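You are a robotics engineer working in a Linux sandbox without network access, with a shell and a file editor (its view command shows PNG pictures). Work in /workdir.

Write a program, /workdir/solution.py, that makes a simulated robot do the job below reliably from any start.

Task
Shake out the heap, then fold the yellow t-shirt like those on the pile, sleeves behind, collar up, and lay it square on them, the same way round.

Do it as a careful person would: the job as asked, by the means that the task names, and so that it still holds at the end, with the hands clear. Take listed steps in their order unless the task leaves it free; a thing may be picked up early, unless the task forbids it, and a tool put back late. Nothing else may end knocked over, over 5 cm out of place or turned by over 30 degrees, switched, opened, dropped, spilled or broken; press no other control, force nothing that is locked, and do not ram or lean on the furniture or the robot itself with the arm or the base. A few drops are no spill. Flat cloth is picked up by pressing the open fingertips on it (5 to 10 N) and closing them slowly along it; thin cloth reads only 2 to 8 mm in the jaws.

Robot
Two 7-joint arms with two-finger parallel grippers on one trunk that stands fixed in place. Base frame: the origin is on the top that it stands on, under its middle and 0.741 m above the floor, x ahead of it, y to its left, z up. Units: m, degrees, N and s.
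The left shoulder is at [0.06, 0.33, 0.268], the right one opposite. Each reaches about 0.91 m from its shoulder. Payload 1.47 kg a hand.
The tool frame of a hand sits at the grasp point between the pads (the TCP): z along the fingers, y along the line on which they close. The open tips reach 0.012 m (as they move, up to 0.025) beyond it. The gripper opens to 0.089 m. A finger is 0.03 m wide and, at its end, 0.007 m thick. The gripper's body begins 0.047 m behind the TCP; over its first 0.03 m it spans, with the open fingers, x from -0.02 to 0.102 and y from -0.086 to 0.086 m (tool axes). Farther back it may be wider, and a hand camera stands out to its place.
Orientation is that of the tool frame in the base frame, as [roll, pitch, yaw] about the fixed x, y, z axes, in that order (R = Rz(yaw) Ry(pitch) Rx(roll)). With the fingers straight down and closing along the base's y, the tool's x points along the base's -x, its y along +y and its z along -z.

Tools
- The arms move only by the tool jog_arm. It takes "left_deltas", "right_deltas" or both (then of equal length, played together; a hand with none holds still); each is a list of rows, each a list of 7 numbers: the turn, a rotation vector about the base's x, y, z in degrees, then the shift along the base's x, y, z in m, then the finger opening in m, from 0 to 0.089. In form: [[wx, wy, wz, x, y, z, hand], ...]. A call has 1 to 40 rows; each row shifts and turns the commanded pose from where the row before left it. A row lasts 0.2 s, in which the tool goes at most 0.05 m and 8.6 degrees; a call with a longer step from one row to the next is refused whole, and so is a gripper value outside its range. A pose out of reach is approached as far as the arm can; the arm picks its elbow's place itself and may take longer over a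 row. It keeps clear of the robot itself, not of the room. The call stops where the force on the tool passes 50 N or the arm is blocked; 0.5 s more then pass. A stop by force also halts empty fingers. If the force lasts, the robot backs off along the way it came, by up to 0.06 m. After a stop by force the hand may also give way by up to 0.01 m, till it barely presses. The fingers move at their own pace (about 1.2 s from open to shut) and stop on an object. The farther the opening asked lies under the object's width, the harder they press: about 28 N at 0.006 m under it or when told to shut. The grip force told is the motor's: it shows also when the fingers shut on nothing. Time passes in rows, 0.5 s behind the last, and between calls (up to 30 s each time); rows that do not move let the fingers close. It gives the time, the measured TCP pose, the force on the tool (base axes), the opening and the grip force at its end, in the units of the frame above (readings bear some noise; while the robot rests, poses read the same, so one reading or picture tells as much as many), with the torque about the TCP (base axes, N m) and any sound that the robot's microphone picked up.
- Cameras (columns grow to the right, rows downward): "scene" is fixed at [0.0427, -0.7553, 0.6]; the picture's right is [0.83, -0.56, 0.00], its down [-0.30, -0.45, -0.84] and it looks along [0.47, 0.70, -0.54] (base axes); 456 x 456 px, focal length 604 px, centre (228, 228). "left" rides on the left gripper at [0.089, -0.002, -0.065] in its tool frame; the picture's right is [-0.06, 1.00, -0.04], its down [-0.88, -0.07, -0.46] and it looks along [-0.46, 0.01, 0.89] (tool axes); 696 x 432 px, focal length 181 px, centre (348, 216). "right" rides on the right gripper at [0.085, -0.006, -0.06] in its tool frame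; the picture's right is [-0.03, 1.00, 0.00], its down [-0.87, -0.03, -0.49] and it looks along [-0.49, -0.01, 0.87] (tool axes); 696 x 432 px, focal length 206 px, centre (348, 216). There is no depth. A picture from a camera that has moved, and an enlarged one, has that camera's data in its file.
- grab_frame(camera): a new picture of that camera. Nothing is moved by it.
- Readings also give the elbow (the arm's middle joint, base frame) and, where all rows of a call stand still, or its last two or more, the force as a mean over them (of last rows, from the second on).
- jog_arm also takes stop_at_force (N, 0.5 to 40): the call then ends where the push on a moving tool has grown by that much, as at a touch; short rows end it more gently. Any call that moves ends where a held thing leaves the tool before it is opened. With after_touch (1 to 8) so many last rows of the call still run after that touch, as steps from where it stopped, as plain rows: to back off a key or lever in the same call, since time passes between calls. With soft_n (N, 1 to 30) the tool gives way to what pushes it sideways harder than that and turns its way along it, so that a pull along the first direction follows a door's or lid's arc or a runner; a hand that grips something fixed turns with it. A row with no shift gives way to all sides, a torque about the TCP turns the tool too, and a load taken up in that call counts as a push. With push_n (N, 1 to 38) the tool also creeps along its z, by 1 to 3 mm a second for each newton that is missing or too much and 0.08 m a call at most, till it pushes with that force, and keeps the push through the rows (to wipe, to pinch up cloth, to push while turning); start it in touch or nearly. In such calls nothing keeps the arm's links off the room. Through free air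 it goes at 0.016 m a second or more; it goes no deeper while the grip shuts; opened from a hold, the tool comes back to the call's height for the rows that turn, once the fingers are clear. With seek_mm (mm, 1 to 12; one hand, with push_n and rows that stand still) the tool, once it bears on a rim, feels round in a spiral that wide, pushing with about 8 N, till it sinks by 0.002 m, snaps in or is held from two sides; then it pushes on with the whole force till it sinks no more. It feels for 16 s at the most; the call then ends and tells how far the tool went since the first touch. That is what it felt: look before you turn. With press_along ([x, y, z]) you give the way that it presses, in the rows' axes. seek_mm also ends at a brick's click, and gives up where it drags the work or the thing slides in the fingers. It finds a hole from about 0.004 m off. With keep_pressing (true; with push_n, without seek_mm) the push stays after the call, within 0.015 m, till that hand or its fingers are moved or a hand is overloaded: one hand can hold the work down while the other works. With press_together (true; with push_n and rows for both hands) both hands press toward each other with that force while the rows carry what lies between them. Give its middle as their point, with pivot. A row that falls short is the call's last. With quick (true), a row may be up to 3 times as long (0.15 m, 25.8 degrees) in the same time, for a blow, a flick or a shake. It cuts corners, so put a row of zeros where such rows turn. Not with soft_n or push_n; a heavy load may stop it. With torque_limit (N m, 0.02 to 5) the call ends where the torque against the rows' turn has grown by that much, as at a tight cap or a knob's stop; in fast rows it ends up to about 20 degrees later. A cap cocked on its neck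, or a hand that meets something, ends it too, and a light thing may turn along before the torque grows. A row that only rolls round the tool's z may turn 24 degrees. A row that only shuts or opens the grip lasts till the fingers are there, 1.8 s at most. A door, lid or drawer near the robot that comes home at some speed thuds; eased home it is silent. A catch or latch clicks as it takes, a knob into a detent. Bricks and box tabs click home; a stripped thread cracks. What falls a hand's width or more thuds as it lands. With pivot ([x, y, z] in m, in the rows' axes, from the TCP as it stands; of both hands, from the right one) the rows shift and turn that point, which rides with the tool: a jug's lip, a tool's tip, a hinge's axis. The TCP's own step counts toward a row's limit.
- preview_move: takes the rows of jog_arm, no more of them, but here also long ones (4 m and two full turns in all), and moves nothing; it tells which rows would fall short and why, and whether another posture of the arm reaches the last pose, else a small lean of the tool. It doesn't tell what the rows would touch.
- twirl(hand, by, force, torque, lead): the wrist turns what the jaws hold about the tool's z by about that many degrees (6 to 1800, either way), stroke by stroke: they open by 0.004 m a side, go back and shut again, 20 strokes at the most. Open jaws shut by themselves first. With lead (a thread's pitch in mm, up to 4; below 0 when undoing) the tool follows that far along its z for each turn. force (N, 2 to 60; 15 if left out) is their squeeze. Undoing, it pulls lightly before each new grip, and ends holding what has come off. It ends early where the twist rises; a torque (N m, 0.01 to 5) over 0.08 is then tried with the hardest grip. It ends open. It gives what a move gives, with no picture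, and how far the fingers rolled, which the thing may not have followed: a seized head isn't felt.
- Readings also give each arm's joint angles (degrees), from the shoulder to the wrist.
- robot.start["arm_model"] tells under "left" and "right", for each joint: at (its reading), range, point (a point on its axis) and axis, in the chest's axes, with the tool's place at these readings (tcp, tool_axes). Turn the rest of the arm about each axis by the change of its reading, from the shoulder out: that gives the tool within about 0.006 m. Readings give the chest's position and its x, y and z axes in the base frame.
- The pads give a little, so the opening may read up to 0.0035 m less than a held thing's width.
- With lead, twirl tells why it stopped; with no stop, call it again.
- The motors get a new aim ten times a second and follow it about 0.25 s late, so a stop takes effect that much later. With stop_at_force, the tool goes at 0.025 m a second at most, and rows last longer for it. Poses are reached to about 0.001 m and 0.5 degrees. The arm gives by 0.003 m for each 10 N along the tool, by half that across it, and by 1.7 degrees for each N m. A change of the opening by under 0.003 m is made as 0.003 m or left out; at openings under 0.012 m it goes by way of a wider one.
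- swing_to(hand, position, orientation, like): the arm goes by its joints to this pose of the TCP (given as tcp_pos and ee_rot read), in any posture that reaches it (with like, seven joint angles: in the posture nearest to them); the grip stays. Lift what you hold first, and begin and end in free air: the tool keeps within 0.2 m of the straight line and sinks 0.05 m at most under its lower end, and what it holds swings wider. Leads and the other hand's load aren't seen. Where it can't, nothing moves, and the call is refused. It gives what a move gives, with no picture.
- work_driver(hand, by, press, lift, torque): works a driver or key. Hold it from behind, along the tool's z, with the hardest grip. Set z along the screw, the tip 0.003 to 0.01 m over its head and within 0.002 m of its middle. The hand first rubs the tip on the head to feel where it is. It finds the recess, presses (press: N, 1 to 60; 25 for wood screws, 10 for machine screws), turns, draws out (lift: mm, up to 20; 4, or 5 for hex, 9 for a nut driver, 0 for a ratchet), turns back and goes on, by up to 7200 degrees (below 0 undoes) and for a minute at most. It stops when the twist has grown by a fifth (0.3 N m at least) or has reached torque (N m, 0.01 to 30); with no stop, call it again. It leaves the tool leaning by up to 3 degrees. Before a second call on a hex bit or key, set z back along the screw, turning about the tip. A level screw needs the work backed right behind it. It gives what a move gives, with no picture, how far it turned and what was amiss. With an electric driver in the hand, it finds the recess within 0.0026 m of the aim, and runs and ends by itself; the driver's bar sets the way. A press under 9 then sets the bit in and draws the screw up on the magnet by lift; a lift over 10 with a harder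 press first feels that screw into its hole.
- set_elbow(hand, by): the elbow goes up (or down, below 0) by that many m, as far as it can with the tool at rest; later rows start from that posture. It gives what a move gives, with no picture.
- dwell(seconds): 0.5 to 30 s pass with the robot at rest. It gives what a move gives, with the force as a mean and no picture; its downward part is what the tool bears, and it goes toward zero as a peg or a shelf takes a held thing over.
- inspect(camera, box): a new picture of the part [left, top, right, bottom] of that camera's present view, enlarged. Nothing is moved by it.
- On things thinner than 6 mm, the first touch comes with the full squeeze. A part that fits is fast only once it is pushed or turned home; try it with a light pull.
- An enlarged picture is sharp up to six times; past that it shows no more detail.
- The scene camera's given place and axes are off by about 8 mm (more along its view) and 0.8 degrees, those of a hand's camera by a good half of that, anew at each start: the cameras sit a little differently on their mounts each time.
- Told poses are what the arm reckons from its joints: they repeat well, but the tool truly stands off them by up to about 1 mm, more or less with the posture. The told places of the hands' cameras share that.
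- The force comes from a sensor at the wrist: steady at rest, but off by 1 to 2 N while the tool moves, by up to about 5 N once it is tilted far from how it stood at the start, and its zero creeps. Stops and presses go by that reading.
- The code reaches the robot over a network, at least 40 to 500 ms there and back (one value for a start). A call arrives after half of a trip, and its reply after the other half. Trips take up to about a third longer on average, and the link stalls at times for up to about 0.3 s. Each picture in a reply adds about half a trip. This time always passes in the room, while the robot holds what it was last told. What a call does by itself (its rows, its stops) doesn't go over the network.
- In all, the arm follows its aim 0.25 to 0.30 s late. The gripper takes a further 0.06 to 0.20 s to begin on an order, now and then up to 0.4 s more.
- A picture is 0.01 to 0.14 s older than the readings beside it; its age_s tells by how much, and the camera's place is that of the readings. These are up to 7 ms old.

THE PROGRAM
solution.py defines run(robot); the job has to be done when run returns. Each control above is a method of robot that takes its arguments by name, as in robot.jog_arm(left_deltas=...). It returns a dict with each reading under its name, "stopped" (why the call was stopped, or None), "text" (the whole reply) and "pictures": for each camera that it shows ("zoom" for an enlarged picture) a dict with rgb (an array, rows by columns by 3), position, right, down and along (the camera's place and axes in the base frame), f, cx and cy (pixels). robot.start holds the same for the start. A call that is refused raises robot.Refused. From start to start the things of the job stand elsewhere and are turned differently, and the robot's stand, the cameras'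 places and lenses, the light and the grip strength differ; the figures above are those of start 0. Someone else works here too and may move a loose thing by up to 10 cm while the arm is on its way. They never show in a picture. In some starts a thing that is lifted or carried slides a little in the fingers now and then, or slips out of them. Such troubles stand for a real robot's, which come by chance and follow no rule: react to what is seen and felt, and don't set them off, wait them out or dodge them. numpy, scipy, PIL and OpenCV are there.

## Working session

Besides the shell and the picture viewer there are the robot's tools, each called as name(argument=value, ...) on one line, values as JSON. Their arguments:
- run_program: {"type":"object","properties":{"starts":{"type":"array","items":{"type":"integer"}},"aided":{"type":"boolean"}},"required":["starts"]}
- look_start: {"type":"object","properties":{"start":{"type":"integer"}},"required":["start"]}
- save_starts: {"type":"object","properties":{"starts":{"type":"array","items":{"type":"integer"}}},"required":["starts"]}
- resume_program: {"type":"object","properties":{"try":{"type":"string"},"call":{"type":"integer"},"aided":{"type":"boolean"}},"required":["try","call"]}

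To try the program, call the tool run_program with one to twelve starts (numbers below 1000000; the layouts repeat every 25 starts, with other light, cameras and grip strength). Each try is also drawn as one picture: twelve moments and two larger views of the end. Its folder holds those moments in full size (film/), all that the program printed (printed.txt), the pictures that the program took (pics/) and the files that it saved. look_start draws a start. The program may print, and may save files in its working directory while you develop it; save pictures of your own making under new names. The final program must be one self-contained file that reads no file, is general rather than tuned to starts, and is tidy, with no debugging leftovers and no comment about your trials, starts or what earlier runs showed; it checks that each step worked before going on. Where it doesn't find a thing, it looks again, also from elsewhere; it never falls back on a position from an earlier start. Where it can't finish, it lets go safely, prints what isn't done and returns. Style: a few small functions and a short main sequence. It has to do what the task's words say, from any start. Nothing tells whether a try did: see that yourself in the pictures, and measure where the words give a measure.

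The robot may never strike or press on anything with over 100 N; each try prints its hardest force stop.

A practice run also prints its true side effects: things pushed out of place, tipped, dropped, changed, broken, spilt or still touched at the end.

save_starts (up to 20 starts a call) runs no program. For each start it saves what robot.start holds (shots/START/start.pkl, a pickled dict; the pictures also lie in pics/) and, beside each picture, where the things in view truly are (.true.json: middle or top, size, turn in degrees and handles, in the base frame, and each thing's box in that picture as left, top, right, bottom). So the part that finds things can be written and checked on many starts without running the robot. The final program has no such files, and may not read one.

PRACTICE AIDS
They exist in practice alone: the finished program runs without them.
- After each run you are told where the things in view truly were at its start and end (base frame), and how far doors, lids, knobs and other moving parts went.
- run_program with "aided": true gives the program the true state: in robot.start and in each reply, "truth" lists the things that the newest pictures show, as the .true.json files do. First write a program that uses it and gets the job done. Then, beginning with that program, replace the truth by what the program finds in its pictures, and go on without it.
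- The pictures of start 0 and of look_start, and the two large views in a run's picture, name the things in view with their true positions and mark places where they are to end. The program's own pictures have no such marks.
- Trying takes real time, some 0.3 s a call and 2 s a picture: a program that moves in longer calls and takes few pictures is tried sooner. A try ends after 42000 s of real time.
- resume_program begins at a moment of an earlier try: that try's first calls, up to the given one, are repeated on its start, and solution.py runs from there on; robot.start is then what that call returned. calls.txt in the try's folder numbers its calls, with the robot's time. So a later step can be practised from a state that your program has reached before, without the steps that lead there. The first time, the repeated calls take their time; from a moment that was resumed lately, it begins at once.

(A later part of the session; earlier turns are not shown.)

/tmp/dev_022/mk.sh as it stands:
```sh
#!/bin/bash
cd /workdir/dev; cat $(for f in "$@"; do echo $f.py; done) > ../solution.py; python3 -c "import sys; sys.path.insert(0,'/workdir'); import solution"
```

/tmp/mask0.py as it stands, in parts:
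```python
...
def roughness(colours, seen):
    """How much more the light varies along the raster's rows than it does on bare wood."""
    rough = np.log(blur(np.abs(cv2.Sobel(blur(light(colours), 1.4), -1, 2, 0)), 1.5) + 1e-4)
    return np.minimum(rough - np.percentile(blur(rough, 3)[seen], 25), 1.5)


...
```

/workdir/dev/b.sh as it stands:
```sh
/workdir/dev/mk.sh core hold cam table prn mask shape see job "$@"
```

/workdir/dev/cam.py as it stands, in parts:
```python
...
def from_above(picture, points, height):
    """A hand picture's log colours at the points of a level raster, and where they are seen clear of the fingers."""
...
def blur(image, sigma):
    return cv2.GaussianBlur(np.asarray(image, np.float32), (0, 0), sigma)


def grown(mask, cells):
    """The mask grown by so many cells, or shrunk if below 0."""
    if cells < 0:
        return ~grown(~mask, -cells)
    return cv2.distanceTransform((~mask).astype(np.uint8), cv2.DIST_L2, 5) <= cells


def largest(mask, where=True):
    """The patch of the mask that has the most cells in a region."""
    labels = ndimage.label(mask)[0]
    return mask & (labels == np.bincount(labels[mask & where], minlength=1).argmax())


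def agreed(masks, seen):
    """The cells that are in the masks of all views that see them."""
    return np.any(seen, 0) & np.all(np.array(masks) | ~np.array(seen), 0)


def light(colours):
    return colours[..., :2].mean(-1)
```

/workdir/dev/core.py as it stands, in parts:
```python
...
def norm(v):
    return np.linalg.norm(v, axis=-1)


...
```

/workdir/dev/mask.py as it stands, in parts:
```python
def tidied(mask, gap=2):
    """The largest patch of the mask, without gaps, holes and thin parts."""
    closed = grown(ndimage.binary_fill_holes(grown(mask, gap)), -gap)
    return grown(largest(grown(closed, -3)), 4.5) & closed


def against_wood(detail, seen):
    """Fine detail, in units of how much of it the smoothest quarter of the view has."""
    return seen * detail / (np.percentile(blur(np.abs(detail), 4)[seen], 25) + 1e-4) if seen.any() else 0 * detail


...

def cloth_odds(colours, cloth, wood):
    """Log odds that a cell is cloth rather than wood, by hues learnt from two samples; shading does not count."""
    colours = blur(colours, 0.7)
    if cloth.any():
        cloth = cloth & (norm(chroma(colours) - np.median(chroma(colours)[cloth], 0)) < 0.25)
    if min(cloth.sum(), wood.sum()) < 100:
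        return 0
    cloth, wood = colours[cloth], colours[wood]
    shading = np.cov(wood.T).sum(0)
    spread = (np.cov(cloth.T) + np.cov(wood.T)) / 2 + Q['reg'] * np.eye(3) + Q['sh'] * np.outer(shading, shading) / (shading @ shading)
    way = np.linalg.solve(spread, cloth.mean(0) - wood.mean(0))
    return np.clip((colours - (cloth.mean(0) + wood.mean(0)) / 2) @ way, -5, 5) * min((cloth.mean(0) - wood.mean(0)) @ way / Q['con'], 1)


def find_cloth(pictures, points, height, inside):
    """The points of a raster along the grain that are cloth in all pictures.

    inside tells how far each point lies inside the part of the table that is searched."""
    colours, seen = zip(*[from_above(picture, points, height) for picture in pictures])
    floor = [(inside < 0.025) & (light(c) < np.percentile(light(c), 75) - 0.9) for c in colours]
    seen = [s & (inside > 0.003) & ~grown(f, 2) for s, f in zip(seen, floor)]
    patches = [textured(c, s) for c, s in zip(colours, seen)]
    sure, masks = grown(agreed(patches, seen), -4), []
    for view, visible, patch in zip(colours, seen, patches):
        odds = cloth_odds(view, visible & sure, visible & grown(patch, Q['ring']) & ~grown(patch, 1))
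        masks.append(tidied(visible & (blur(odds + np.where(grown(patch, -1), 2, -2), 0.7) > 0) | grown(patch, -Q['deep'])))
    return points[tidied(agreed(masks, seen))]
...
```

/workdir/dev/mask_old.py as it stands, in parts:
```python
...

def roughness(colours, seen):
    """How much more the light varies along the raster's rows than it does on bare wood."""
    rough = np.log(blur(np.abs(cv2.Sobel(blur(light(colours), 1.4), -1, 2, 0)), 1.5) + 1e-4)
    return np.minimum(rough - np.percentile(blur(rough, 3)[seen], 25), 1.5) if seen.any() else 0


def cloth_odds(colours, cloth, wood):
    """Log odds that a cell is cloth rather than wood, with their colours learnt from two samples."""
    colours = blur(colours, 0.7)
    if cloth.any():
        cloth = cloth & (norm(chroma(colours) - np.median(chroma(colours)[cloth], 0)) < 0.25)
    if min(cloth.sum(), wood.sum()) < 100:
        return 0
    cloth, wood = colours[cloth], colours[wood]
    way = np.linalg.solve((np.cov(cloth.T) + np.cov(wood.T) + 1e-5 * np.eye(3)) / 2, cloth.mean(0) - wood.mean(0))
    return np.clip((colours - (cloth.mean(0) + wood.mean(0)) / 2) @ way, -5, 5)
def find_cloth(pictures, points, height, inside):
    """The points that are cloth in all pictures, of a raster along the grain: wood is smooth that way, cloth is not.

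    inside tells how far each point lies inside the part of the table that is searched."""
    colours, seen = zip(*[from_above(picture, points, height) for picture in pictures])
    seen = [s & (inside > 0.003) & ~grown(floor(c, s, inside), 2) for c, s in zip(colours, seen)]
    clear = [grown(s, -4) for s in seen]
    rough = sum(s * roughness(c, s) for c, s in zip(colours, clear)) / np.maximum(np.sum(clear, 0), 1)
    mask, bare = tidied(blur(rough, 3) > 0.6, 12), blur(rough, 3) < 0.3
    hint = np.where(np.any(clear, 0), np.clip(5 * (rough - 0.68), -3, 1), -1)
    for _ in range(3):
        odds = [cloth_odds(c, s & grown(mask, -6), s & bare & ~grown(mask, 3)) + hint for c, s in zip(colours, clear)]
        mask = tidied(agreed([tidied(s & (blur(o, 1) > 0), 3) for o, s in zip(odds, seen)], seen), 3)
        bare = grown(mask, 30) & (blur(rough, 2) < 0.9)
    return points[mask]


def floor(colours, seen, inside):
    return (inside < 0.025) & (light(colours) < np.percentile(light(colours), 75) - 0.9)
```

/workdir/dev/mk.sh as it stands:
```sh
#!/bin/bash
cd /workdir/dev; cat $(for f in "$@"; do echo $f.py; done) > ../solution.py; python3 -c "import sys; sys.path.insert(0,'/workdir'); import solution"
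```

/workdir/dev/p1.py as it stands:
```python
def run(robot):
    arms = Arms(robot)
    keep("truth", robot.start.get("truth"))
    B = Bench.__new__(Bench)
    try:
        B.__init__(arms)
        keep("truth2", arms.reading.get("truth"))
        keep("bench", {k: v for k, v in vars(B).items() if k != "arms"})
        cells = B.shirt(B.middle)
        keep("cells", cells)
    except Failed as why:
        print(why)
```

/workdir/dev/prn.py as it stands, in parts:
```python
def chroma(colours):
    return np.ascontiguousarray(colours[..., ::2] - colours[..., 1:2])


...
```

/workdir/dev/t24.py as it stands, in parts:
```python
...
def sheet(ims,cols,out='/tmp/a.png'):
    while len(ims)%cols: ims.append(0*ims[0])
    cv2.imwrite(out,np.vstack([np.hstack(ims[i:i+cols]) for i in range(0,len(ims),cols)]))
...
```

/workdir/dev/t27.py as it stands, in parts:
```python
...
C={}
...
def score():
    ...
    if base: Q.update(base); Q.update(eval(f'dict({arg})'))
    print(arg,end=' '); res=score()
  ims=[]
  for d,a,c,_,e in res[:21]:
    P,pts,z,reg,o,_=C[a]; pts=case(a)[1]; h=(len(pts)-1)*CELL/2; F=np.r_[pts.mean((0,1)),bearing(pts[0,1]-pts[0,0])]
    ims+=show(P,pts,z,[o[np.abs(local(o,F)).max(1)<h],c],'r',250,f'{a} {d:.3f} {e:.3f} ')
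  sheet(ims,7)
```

View /tmp/a.png

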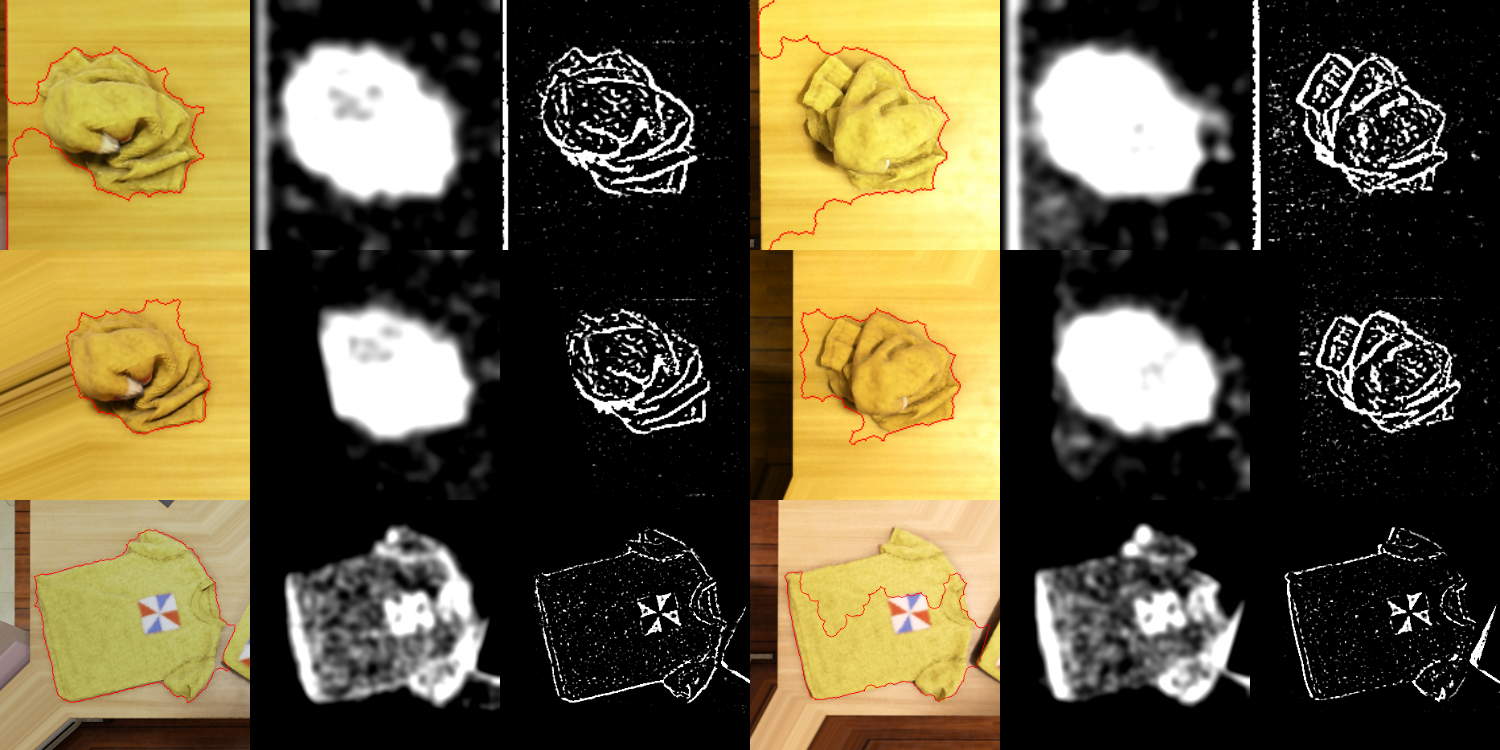

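```bash
cd /workdir && python3 - <<'E'
s=open('dev/mask.py').read()
a,b=s.index('def against_wood'),s.index('def cloth_odds')
s=s[:a]+'''def roughness(colours, seen):
    """How much more the light varies along the raster's rows than it does on bare wood."""
    rough = np.log(blur(np.abs(cv2.Sobel(blur(light(colours), 1.4), -1, 2, 0)), 1.5) + 1e-4)
    return np.minimum(rough - np.percentile(blur(rough, 3)[seen], 25), 1.5) if seen.any() else 0


def rimmed(colours, seen, patch):
    """A rough patch cut back to the dark specks of the cloth and the dark line round it."""
    dark = blur(light(colours), 2) - blur(light(colours), 0.6)
    dark -= np.clip(ndimage.median_filter(dark, (1, 41)), -0.012, 0.012)
    marks = seen & grown(patch, Q['out']) & (dark > min(np.percentile(dark[patch], Q['p']), Q['top']))
    return tidied(marks | grown(patch, -Q['in2']), Q['gap'])


'''+s[b:]
a=s.index('    patches = [')
s=s[:a]+'''    clear = [grown(s, -4) for s in seen]
    rough = sum(s * roughness(c, s) for c, s in zip(colours, clear)) / np.maximum(np.sum(clear, 0), 1)
    mask = grown(largest(grown(tidied(blur(rough, 3) > Q['rough']), -12)), 18) & tidied(blur(rough, 3) > Q['rough'])
    for _ in range(Q['n']):
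        if not mask.any():
            break
        masks = []
        for view, visible in zip(colours, seen):
            patch = rimmed(view, visible, mask)
            odds = cloth_odds(view, visible & grown(patch, -4), visible & grown(patch, Q['ring']) & ~grown(patch, 2) & ((blur(rough, 2) < Q['bare']) | mask))
            masks.append(tidied(visible & (blur(odds + np.where(grown(patch, -1), Q['h'], -Q['h']), 0.7) > 0) | grown(patch, -Q['deep'])))
        mask = tidied(agreed(masks, seen))
    return points[mask]
Q=dict(rough=.6,p=90,top=.03,out=2,in2=16,gap=7,reg=5e-5,sh=1,con=15,ring=20,deep=12,n=1,bare=.9,h=2)
'''
open('dev/mask.py','w').write(s)
E
dev/b.sh; cd dev; (python3 t27.py con=1e9 sh=0 n=2 >/tmp/o1 &  sleep 5; python3 t27.py h=1 con=8 "" >/tmp/o2; wait); cat /tmp/o1 /tmp/o2
```

```text
con=1e9 [24.0, 35.0, 97.0, 117.0, 267.0] [8.0, 12.0, 48.0, 58.0, 134.0] [22.0, 34.0, 53.0, 56.0, 260.0]
sh=0 [15.0, 21.0, 29.0, 37.0, 1000.0] [6.0, 7.0, 11.0, 14.0, 54.0] [4.0, 21.0, 39.0, 49.0, 258.0]
n=2 [20.0, 35.0, 84.0, 102.0, 129.0] [8.0, 13.0, 42.0, 51.0, 65.0] [8.0, 28.0, 39.0, 51.0, 268.0]
h=1 [16.0, 22.0, 30.0, 39.0, 86.0] [6.0, 8.0, 11.0, 13.0, 43.0] [5.0, 20.0, 38.0, 49.0, 255.0]
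con=8 [16.0, 21.0, 32.0, 39.0, 107.0] [6.0, 7.0, 11.0, 14.0, 54.0] [5.0, 22.0, 39.0, 49.0, 257.0]
 [16.0, 22.0, 33.0, 39.0, 107.0] [6.0, 8.0, 11.0, 14.0, 54.0] [6.0, 22.0, 40.0, 49.0, 258.0]
```

View /tmp/a.png

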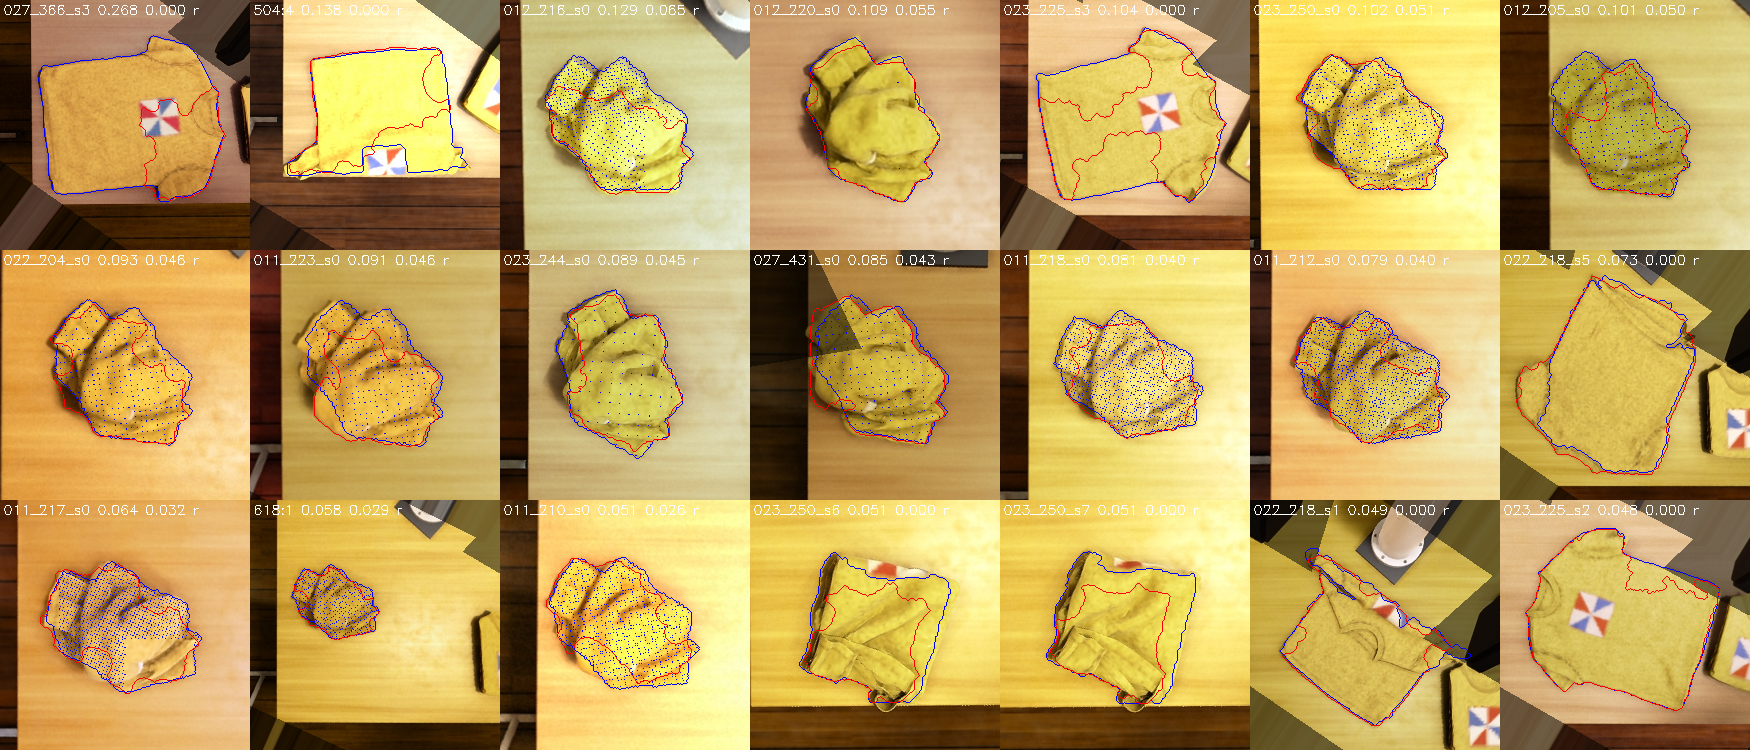

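```bash
cd /workdir && python3 - <<'E'
s=open('dev/mask.py').read()
a=s.index('def cloth_odds')
s=s[:a]+'''def cloth_odds(colours, cloth, wood, blind=0):
    """Log odds that a cell is cloth rather than wood, by hues learnt from two samples; shading does not count."""
    colours = blur(colours, 0.7)
    if cloth.any():
        cloth = cloth & (norm(chroma(colours) - np.median(chroma(colours)[cloth], 0)) < 0.25)
    if min(cloth.sum(), wood.sum()) < 100:
        return 0
    cloth, wood = colours[cloth], colours[wood]
    spread = (np.cov(cloth.T) + np.cov(wood.T)) / 2 + (Q['reg'] if blind else 5e-6) * np.eye(3)
    shading = spread.sum(0) if Q['pool'] else np.cov(wood.T).sum(0)
    way = np.linalg.solve(spread + blind * Q['sh'] * np.outer(shading, shading) / (shading @ shading), cloth.mean(0) - wood.mean(0))
    return np.clip((colours - (cloth.mean(0) + wood.mean(0)) / 2) @ way, -5, 5) * (min((cloth.mean(0) - wood.mean(0)) @ way / Q['con'], 1) if blind else 1)


def find_cloth(pictures, points, height, inside):
    """The points of a raster along the grain that are cloth in all pictures.

    inside tells how far each point lies inside the part of the table that is searched."""
    colours, seen = zip(*[from_above(picture, points, height) for picture in pictures])
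    floor = [(inside < 0.025) & (light(c) < np.percentile(light(c), 75) - 0.9) for c in colours]
    seen = [s & (inside > 0.003) & ~grown(f, 2) for s, f in zip(seen, floor)]
    clear = [grown(s, -4) for s in seen]
    rough = sum(s * roughness(c, s) for c, s in zip(colours, clear)) / np.maximum(np.sum(clear, 0), 1)
    seed = mask = grown(largest(grown(tidied(blur(rough, 3) > Q['rough']), -12)), 18) & tidied(blur(rough, 3) > Q['rough'])
    bare = blur(rough, 3) < 0.3
    hint = np.where(np.any(clear, 0), np.clip(5 * (rough - 0.68), -3, 1), -1)
    for _ in range(3):
        odds = [cloth_odds(c, s & grown(mask, -6), s & bare & ~grown(mask, 3)) + hint for c, s in zip(colours, clear)]
        own = [tidied(s & (blur(o, 1) > 0)) for o, s in zip(odds, seen)]
        mask = tidied(agreed(own, seen))
        bare = grown(mask, 30) & (blur(rough, 2) < 0.9)
    if Q['n'] and mask.any():
        masks = []
        for view, visible in zip(colours, seen):
            patch = rimmed(view, visible, mask | seed & Q['seed'])
            odds = cloth_odds(view, visible & grown(patch & mask, -4), visible & bare & ~grown(mask | patch, 2), 1)
            masks.append(tidied(visible & (blur(odds + np.where(grown(patch, -1), Q['h'], -Q['h']), 0.7) > 0) & (patch | grown(mask, Q['lim'])) | grown(patch, -Q['deep'])))
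        mask = tidied(agreed(masks, seen))
    return points[mask]
Q=dict(rough=.6,p=88,top=.025,out=2,in2=16,gap=7,reg=5e-5,sh=1,con=25,deep=12,n=1,h=2,pool=1,seed=True,lim=1)
'''
open('dev/mask.py','w').write(s)
s=open('dev/t27.py').read().replace("sheet(ims,7)","sheet(ims,7,os.environ.get('O','/tmp/a.png'))")
open('dev/t27.py','w').write(s)
E
dev/b.sh; cd dev; (O=/tmp/b.png python3 t27.py n=0 con=1e9 sh=0 pool=0 >/tmp/o1 &  sleep 5; python3 t27.py con=12 con=50 seed=False "" >/tmp/o2; wait); cat /tmp/o1 /tmp/o2
```

```text
n=0 [16.0, 23.0, 39.0, 113.0, 141.0] [7.0, 10.0, 18.0, 57.0, 71.0] [3.0, 6.0, 11.0, 20.0, 69.0]
con=1e9 [22.0, 32.0, 71.0, 115.0, 267.0] [7.0, 10.0, 35.0, 57.0, 134.0] [18.0, 26.0, 52.0, 55.0, 80.0]
sh=0 [14.0, 22.0, 25.0, 36.0, 113.0] [6.0, 8.0, 12.0, 13.0, 57.0] [4.0, 17.0, 38.0, 42.0, 80.0]
pool=0 [14.0, 22.0, 27.0, 35.0, 113.0] [6.0, 8.0, 12.0, 13.0, 57.0] [4.0, 17.0, 38.0, 42.0, 80.0]
con=12 [14.0, 20.0, 23.0, 33.0, 35.0] [6.0, 7.0, 11.0, 12.0, 13.0] [4.0, 17.0, 37.0, 42.0, 80.0]
con=50 [14.0, 22.0, 32.0, 39.0, 113.0] [6.0, 8.0, 11.0, 13.0, 56.0] [4.0, 20.0, 37.0, 42.0, 80.0]
seed=False [16.0, 22.0, 28.0, 38.0, 113.0] [6.0, 9.0, 12.0, 14.0, 57.0] [3.0, 6.0, 15.0, 30.0, 58.0]
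 [14.0, 22.0, 24.0, 33.0, 36.0] [6.0, 8.0, 11.0, 13.0, 13.0] [4.0, 17.0, 37.0, 42.0, 80.0]
```

View /tmp/a.png

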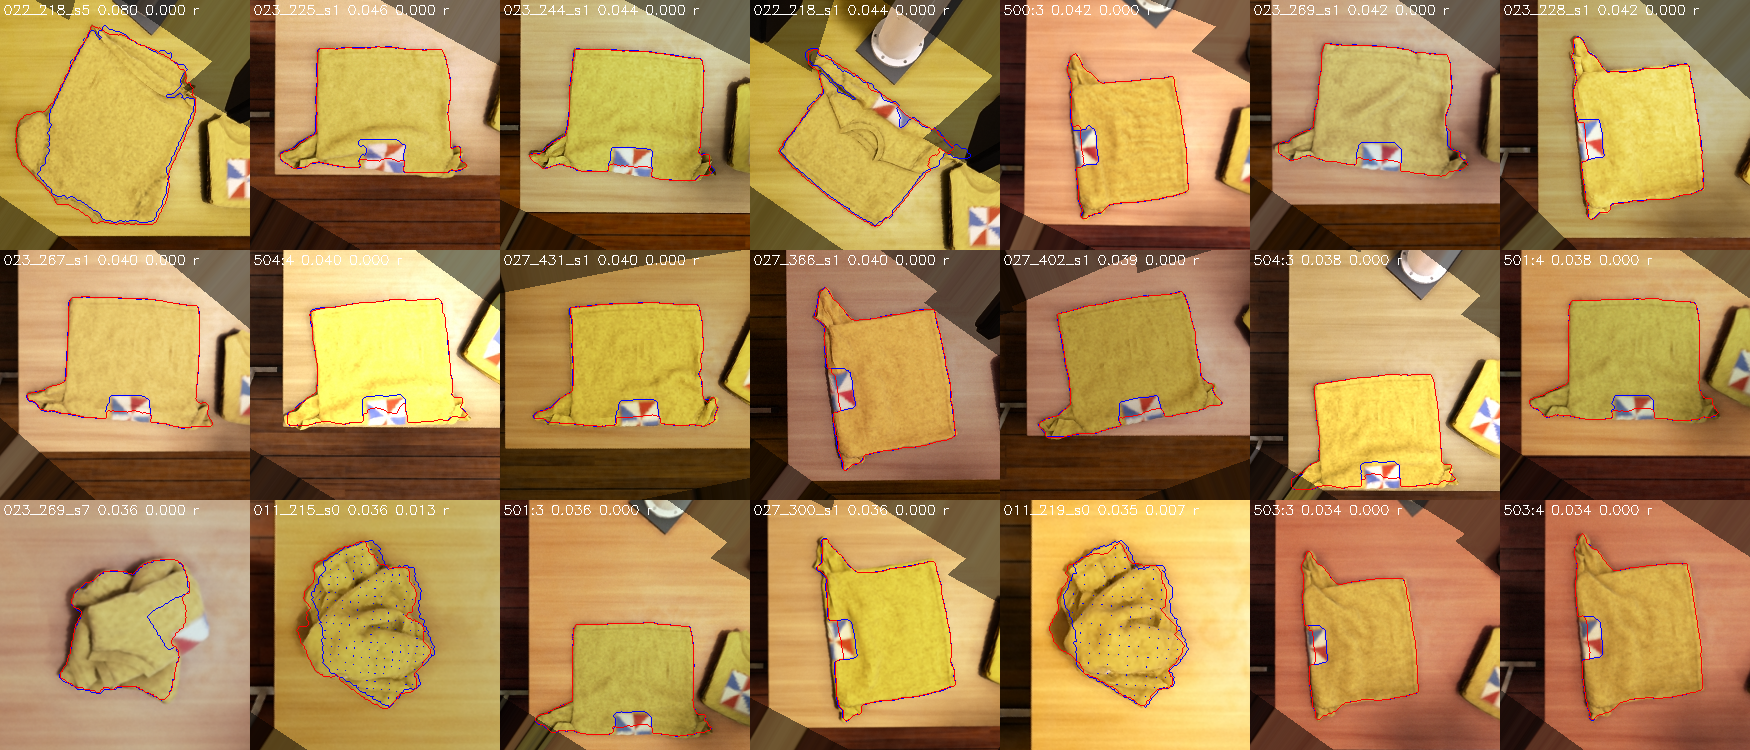

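```bash
cd /workdir && python3 - <<'E'
s=open('dev/mask.py').read()
s=s.replace("s & bare & ~grown(mask, 3)) + hint","s & bare & ~grown(mask, 3), Q['b']) + hint").replace("con=25","b=0,it=3,con=16").replace("for _ in range(3)","for _ in range(Q['it'])")
open('dev/mask.py','w').write(s)
s=open('dev/t27.py').read().replace("print(arg,end=' '); res=score()","print(arg,end=' '); res=score()\n    if arg=='':\n        for _,a,c,h,_ in res:\n            if not h: C[a]=(*C[a][:4],c,h)")
open('dev/t27.py','w').write(s)
E
dev/b.sh; cd dev; (O=/tmp/b.png python3 t27.py "" lim=99 b=1,lim=99,it=2 >/tmp/o1 &  sleep 5; python3 t27.py "" b=1,sh=0.02 b=1 >/tmp/o2; wait); cat /tmp/o1 /tmp/o2
```

```text
 [14.0, 20.0, 23.0, 33.0, 35.0] [6.0, 7.0, 11.0, 12.0, 13.0] [4.0, 17.0, 37.0, 42.0, 80.0]
lim=99 [14.0, 20.0, 23.0, 33.0, 35.0] [6.0, 7.0, 11.0, 12.0, 13.0] [0.0, 0.0, 0.0, 2.0, 2.0]
b=1,lim=99,it=2 [14.0, 22.0, 25.0, 35.0, 1000.0] [6.0, 7.0, 11.0, 13.0, 34.0] [0.0, 2.0, 2.0, 2.0, 8.0]
 [14.0, 20.0, 23.0, 33.0, 35.0] [6.0, 7.0, 11.0, 12.0, 13.0] [4.0, 17.0, 37.0, 42.0, 80.0]
b=1,sh=0.02 [14.0, 21.0, 24.0, 35.0, 71.0] [6.0, 8.0, 11.0, 13.0, 35.0] [2.0, 2.0, 3.0, 7.0, 11.0]
b=1 [14.0, 20.0, 23.0, 33.0, 35.0] [6.0, 7.0, 11.0, 12.0, 13.0] [0.0, 2.0, 2.0, 4.0, 10.0]
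```

```bash
cd /workdir && cat > dev/mask.py <<'E'


def tidied(mask, gap=2, thin=3):
    """The largest patch of the mask, without gaps, holes and thin parts."""
    closed = grown(ndimage.binary_fill_holes(grown(mask, gap)), -gap)
    return grown(largest(grown(closed, -thin)), 1.5 * thin) & closed


def roughness(colours, seen):
    """How much more the light varies along the raster's rows than it does on bare wood."""
    rough = np.log(blur(np.abs(cv2.Sobel(blur(light(colours), 1.4), -1, 2, 0)), 1.5) + 1e-4)
    return seen * np.minimum(rough - np.percentile(blur(rough, 3)[seen], 25), 1.5) if seen.any() else 0 * rough


def rimmed(colours, seen, patch):
    """A generous patch cut back to the dark specks of the cloth and the dark line round it."""
    dark = blur(light(colours), 2) - blur(light(colours), 0.6)
    dark -= np.clip(ndimage.median_filter(dark, (1, 41)), -0.012, 0.012)
    marks = seen & grown(patch, 2) & (dark > min(np.percentile(dark[patch], 88), 0.025))
    return tidied(marks | grown(patch, -16), gap=7)


def cloth_odds(colours, cloth, wood):
    """Log odds that a cell is cloth rather than wood, by hues learnt from two samples; shading does not count."""
    colours = blur(colours, 0.7)
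    if cloth.any():
        cloth = cloth & (norm(chroma(colours) - np.median(chroma(colours)[cloth], 0)) < 0.25)
    if min(cloth.sum(), wood.sum()) < 100:
        return 0
    cloth, wood = colours[cloth], colours[wood]
    spread = (np.cov(cloth.T) + np.cov(wood.T) + 1e-4 * np.eye(3)) / 2
    shading, contrast = spread.sum(0) / norm(spread.sum(0)), cloth.mean(0) - wood.mean(0)
    way = np.linalg.solve(spread + np.outer(shading, shading), contrast)
    return np.clip((colours - wood.mean(0) - contrast / 2) @ way, -5, 5) * min(contrast @ way / 16, 1)


def find_cloth(pictures, points, height, inside):
    """The points that are cloth in all pictures, of a raster along the grain: wood is smooth that way, cloth is not.

    inside tells how far each point lies inside the part of the table that is searched."""
    views, seen = zip(*[from_above(picture, points, height) for picture in pictures])
    floor = [(inside < 0.025) & (light(view) < np.percentile(light(view), 75) - 0.9) for view in views]
    seen = [s & (inside > 0.003) & ~grown(f, 2) for s, f in zip(seen, floor)]
    clear = [grown(s, -4) for s in seen]
    rough = sum(map(roughness, views, clear)) / np.maximum(np.sum(clear, 0), 1)
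    mask = seed = tidied(blur(rough, 3) > 0.6, thin=12)
    if not seed.any():
        return points[seed]

    def sorted_by_hue(hints, bare):
        cloth, wood = grown(mask, -6) | grown(seed, -14), bare & grown(mask | seed, 30) & ~grown(mask, 3)
        odds = [cloth_odds(view, s & cloth, s & wood) + hint for view, s, hint in zip(views, clear, hints)]
        return tidied(agreed([tidied(s & (blur(o, 0.8) > 0)) for o, s in zip(odds, seen)], seen))

    for smooth in (0.3, 0.9, 0.9):
        hint = np.where(np.any(clear, 0), np.clip(5 * (rough - 0.68), -3, 1), -1)
        mask = sorted_by_hue([hint] * len(views), blur(rough, 2.5) < smooth)
    rims = [rimmed(view, s, mask | seed) for view, s in zip(views, seen)]
    return points[sorted_by_hue([4.0 * grown(rim, -1) + 4.0 * grown(rim, -12) - 2 for rim in rims], ~np.any(rims, 0))]
E
dev/b.sh; cd dev; time python3 t27.py ""
```

```text
 [14.0, 21.0, 28.0, 36.0, 49.0] [6.0, 8.0, 11.0, 12.0, 15.0] [4.0, 20.0, 37.0, 43.0, 245.0]
real	1m3.612s
user	1m2.025s
sys	0m1.364s
```

```bash
cd /tmp; python3 -c "
import cv2; cv2.imwrite('b.png',cv2.imread('a.png')[:250])"
```

```text
(no output)
```

View /tmp/b.png

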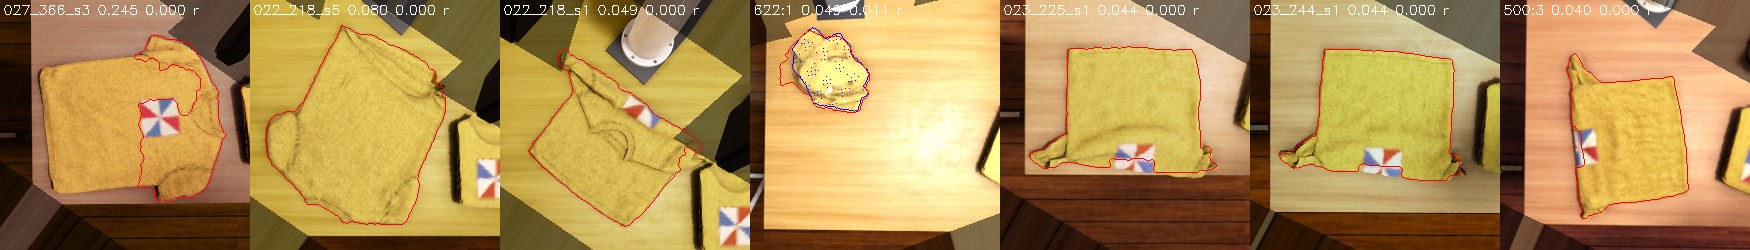

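```bash
cd /workdir && python3 - <<'E'
s=open('dev/mask.py').read()
a=s.index('    def sorted_by_hue')
s=s[:a]+'''    def sorted_by_hue(hints, smooth, near):
        cloth = grown(mask, -6) | grown(seed, -14)
        wood = (blur(rough, 2.5) < smooth) & grown(mask, near) & ~grown(mask, 3)
        odds = [cloth_odds(view, s & cloth, s & wood) + hint for view, s, hint in zip(views, clear, hints)]
        return tidied(agreed([tidied(s & (blur(o, 0.8) > 0)) for o, s in zip(odds, seen)], seen))

    texture = np.where(np.any(clear, 0), np.clip(5 * (rough - 0.68), -3, 1), -1)
    for sample in ((0.25, 500), (0.5, 500), (0.9, 30)):
        mask = sorted_by_hue([texture] * len(views), *sample)
    rims = [rimmed(view, s, mask | seed) for view, s in zip(views, seen)]
    return points[sorted_by_hue([4.0 * grown(rim, -1) + 4.0 * grown(rim, -12) - 2 for rim in rims], 0.9, 30)]
'''
open('dev/mask.py','w').write(s)
E
dev/b.sh; cd dev; python3 t27.py ""; cd /tmp; python3 -c "
import cv2; cv2.imwrite('b.png',cv2.imread('a.png')[:250])"
```

```text
 [14.0, 21.0, 30.0, 36.0, 49.0] [6.0, 7.0, 11.0, 13.0, 15.0] [4.0, 17.0, 36.0, 40.0, 80.0]
```

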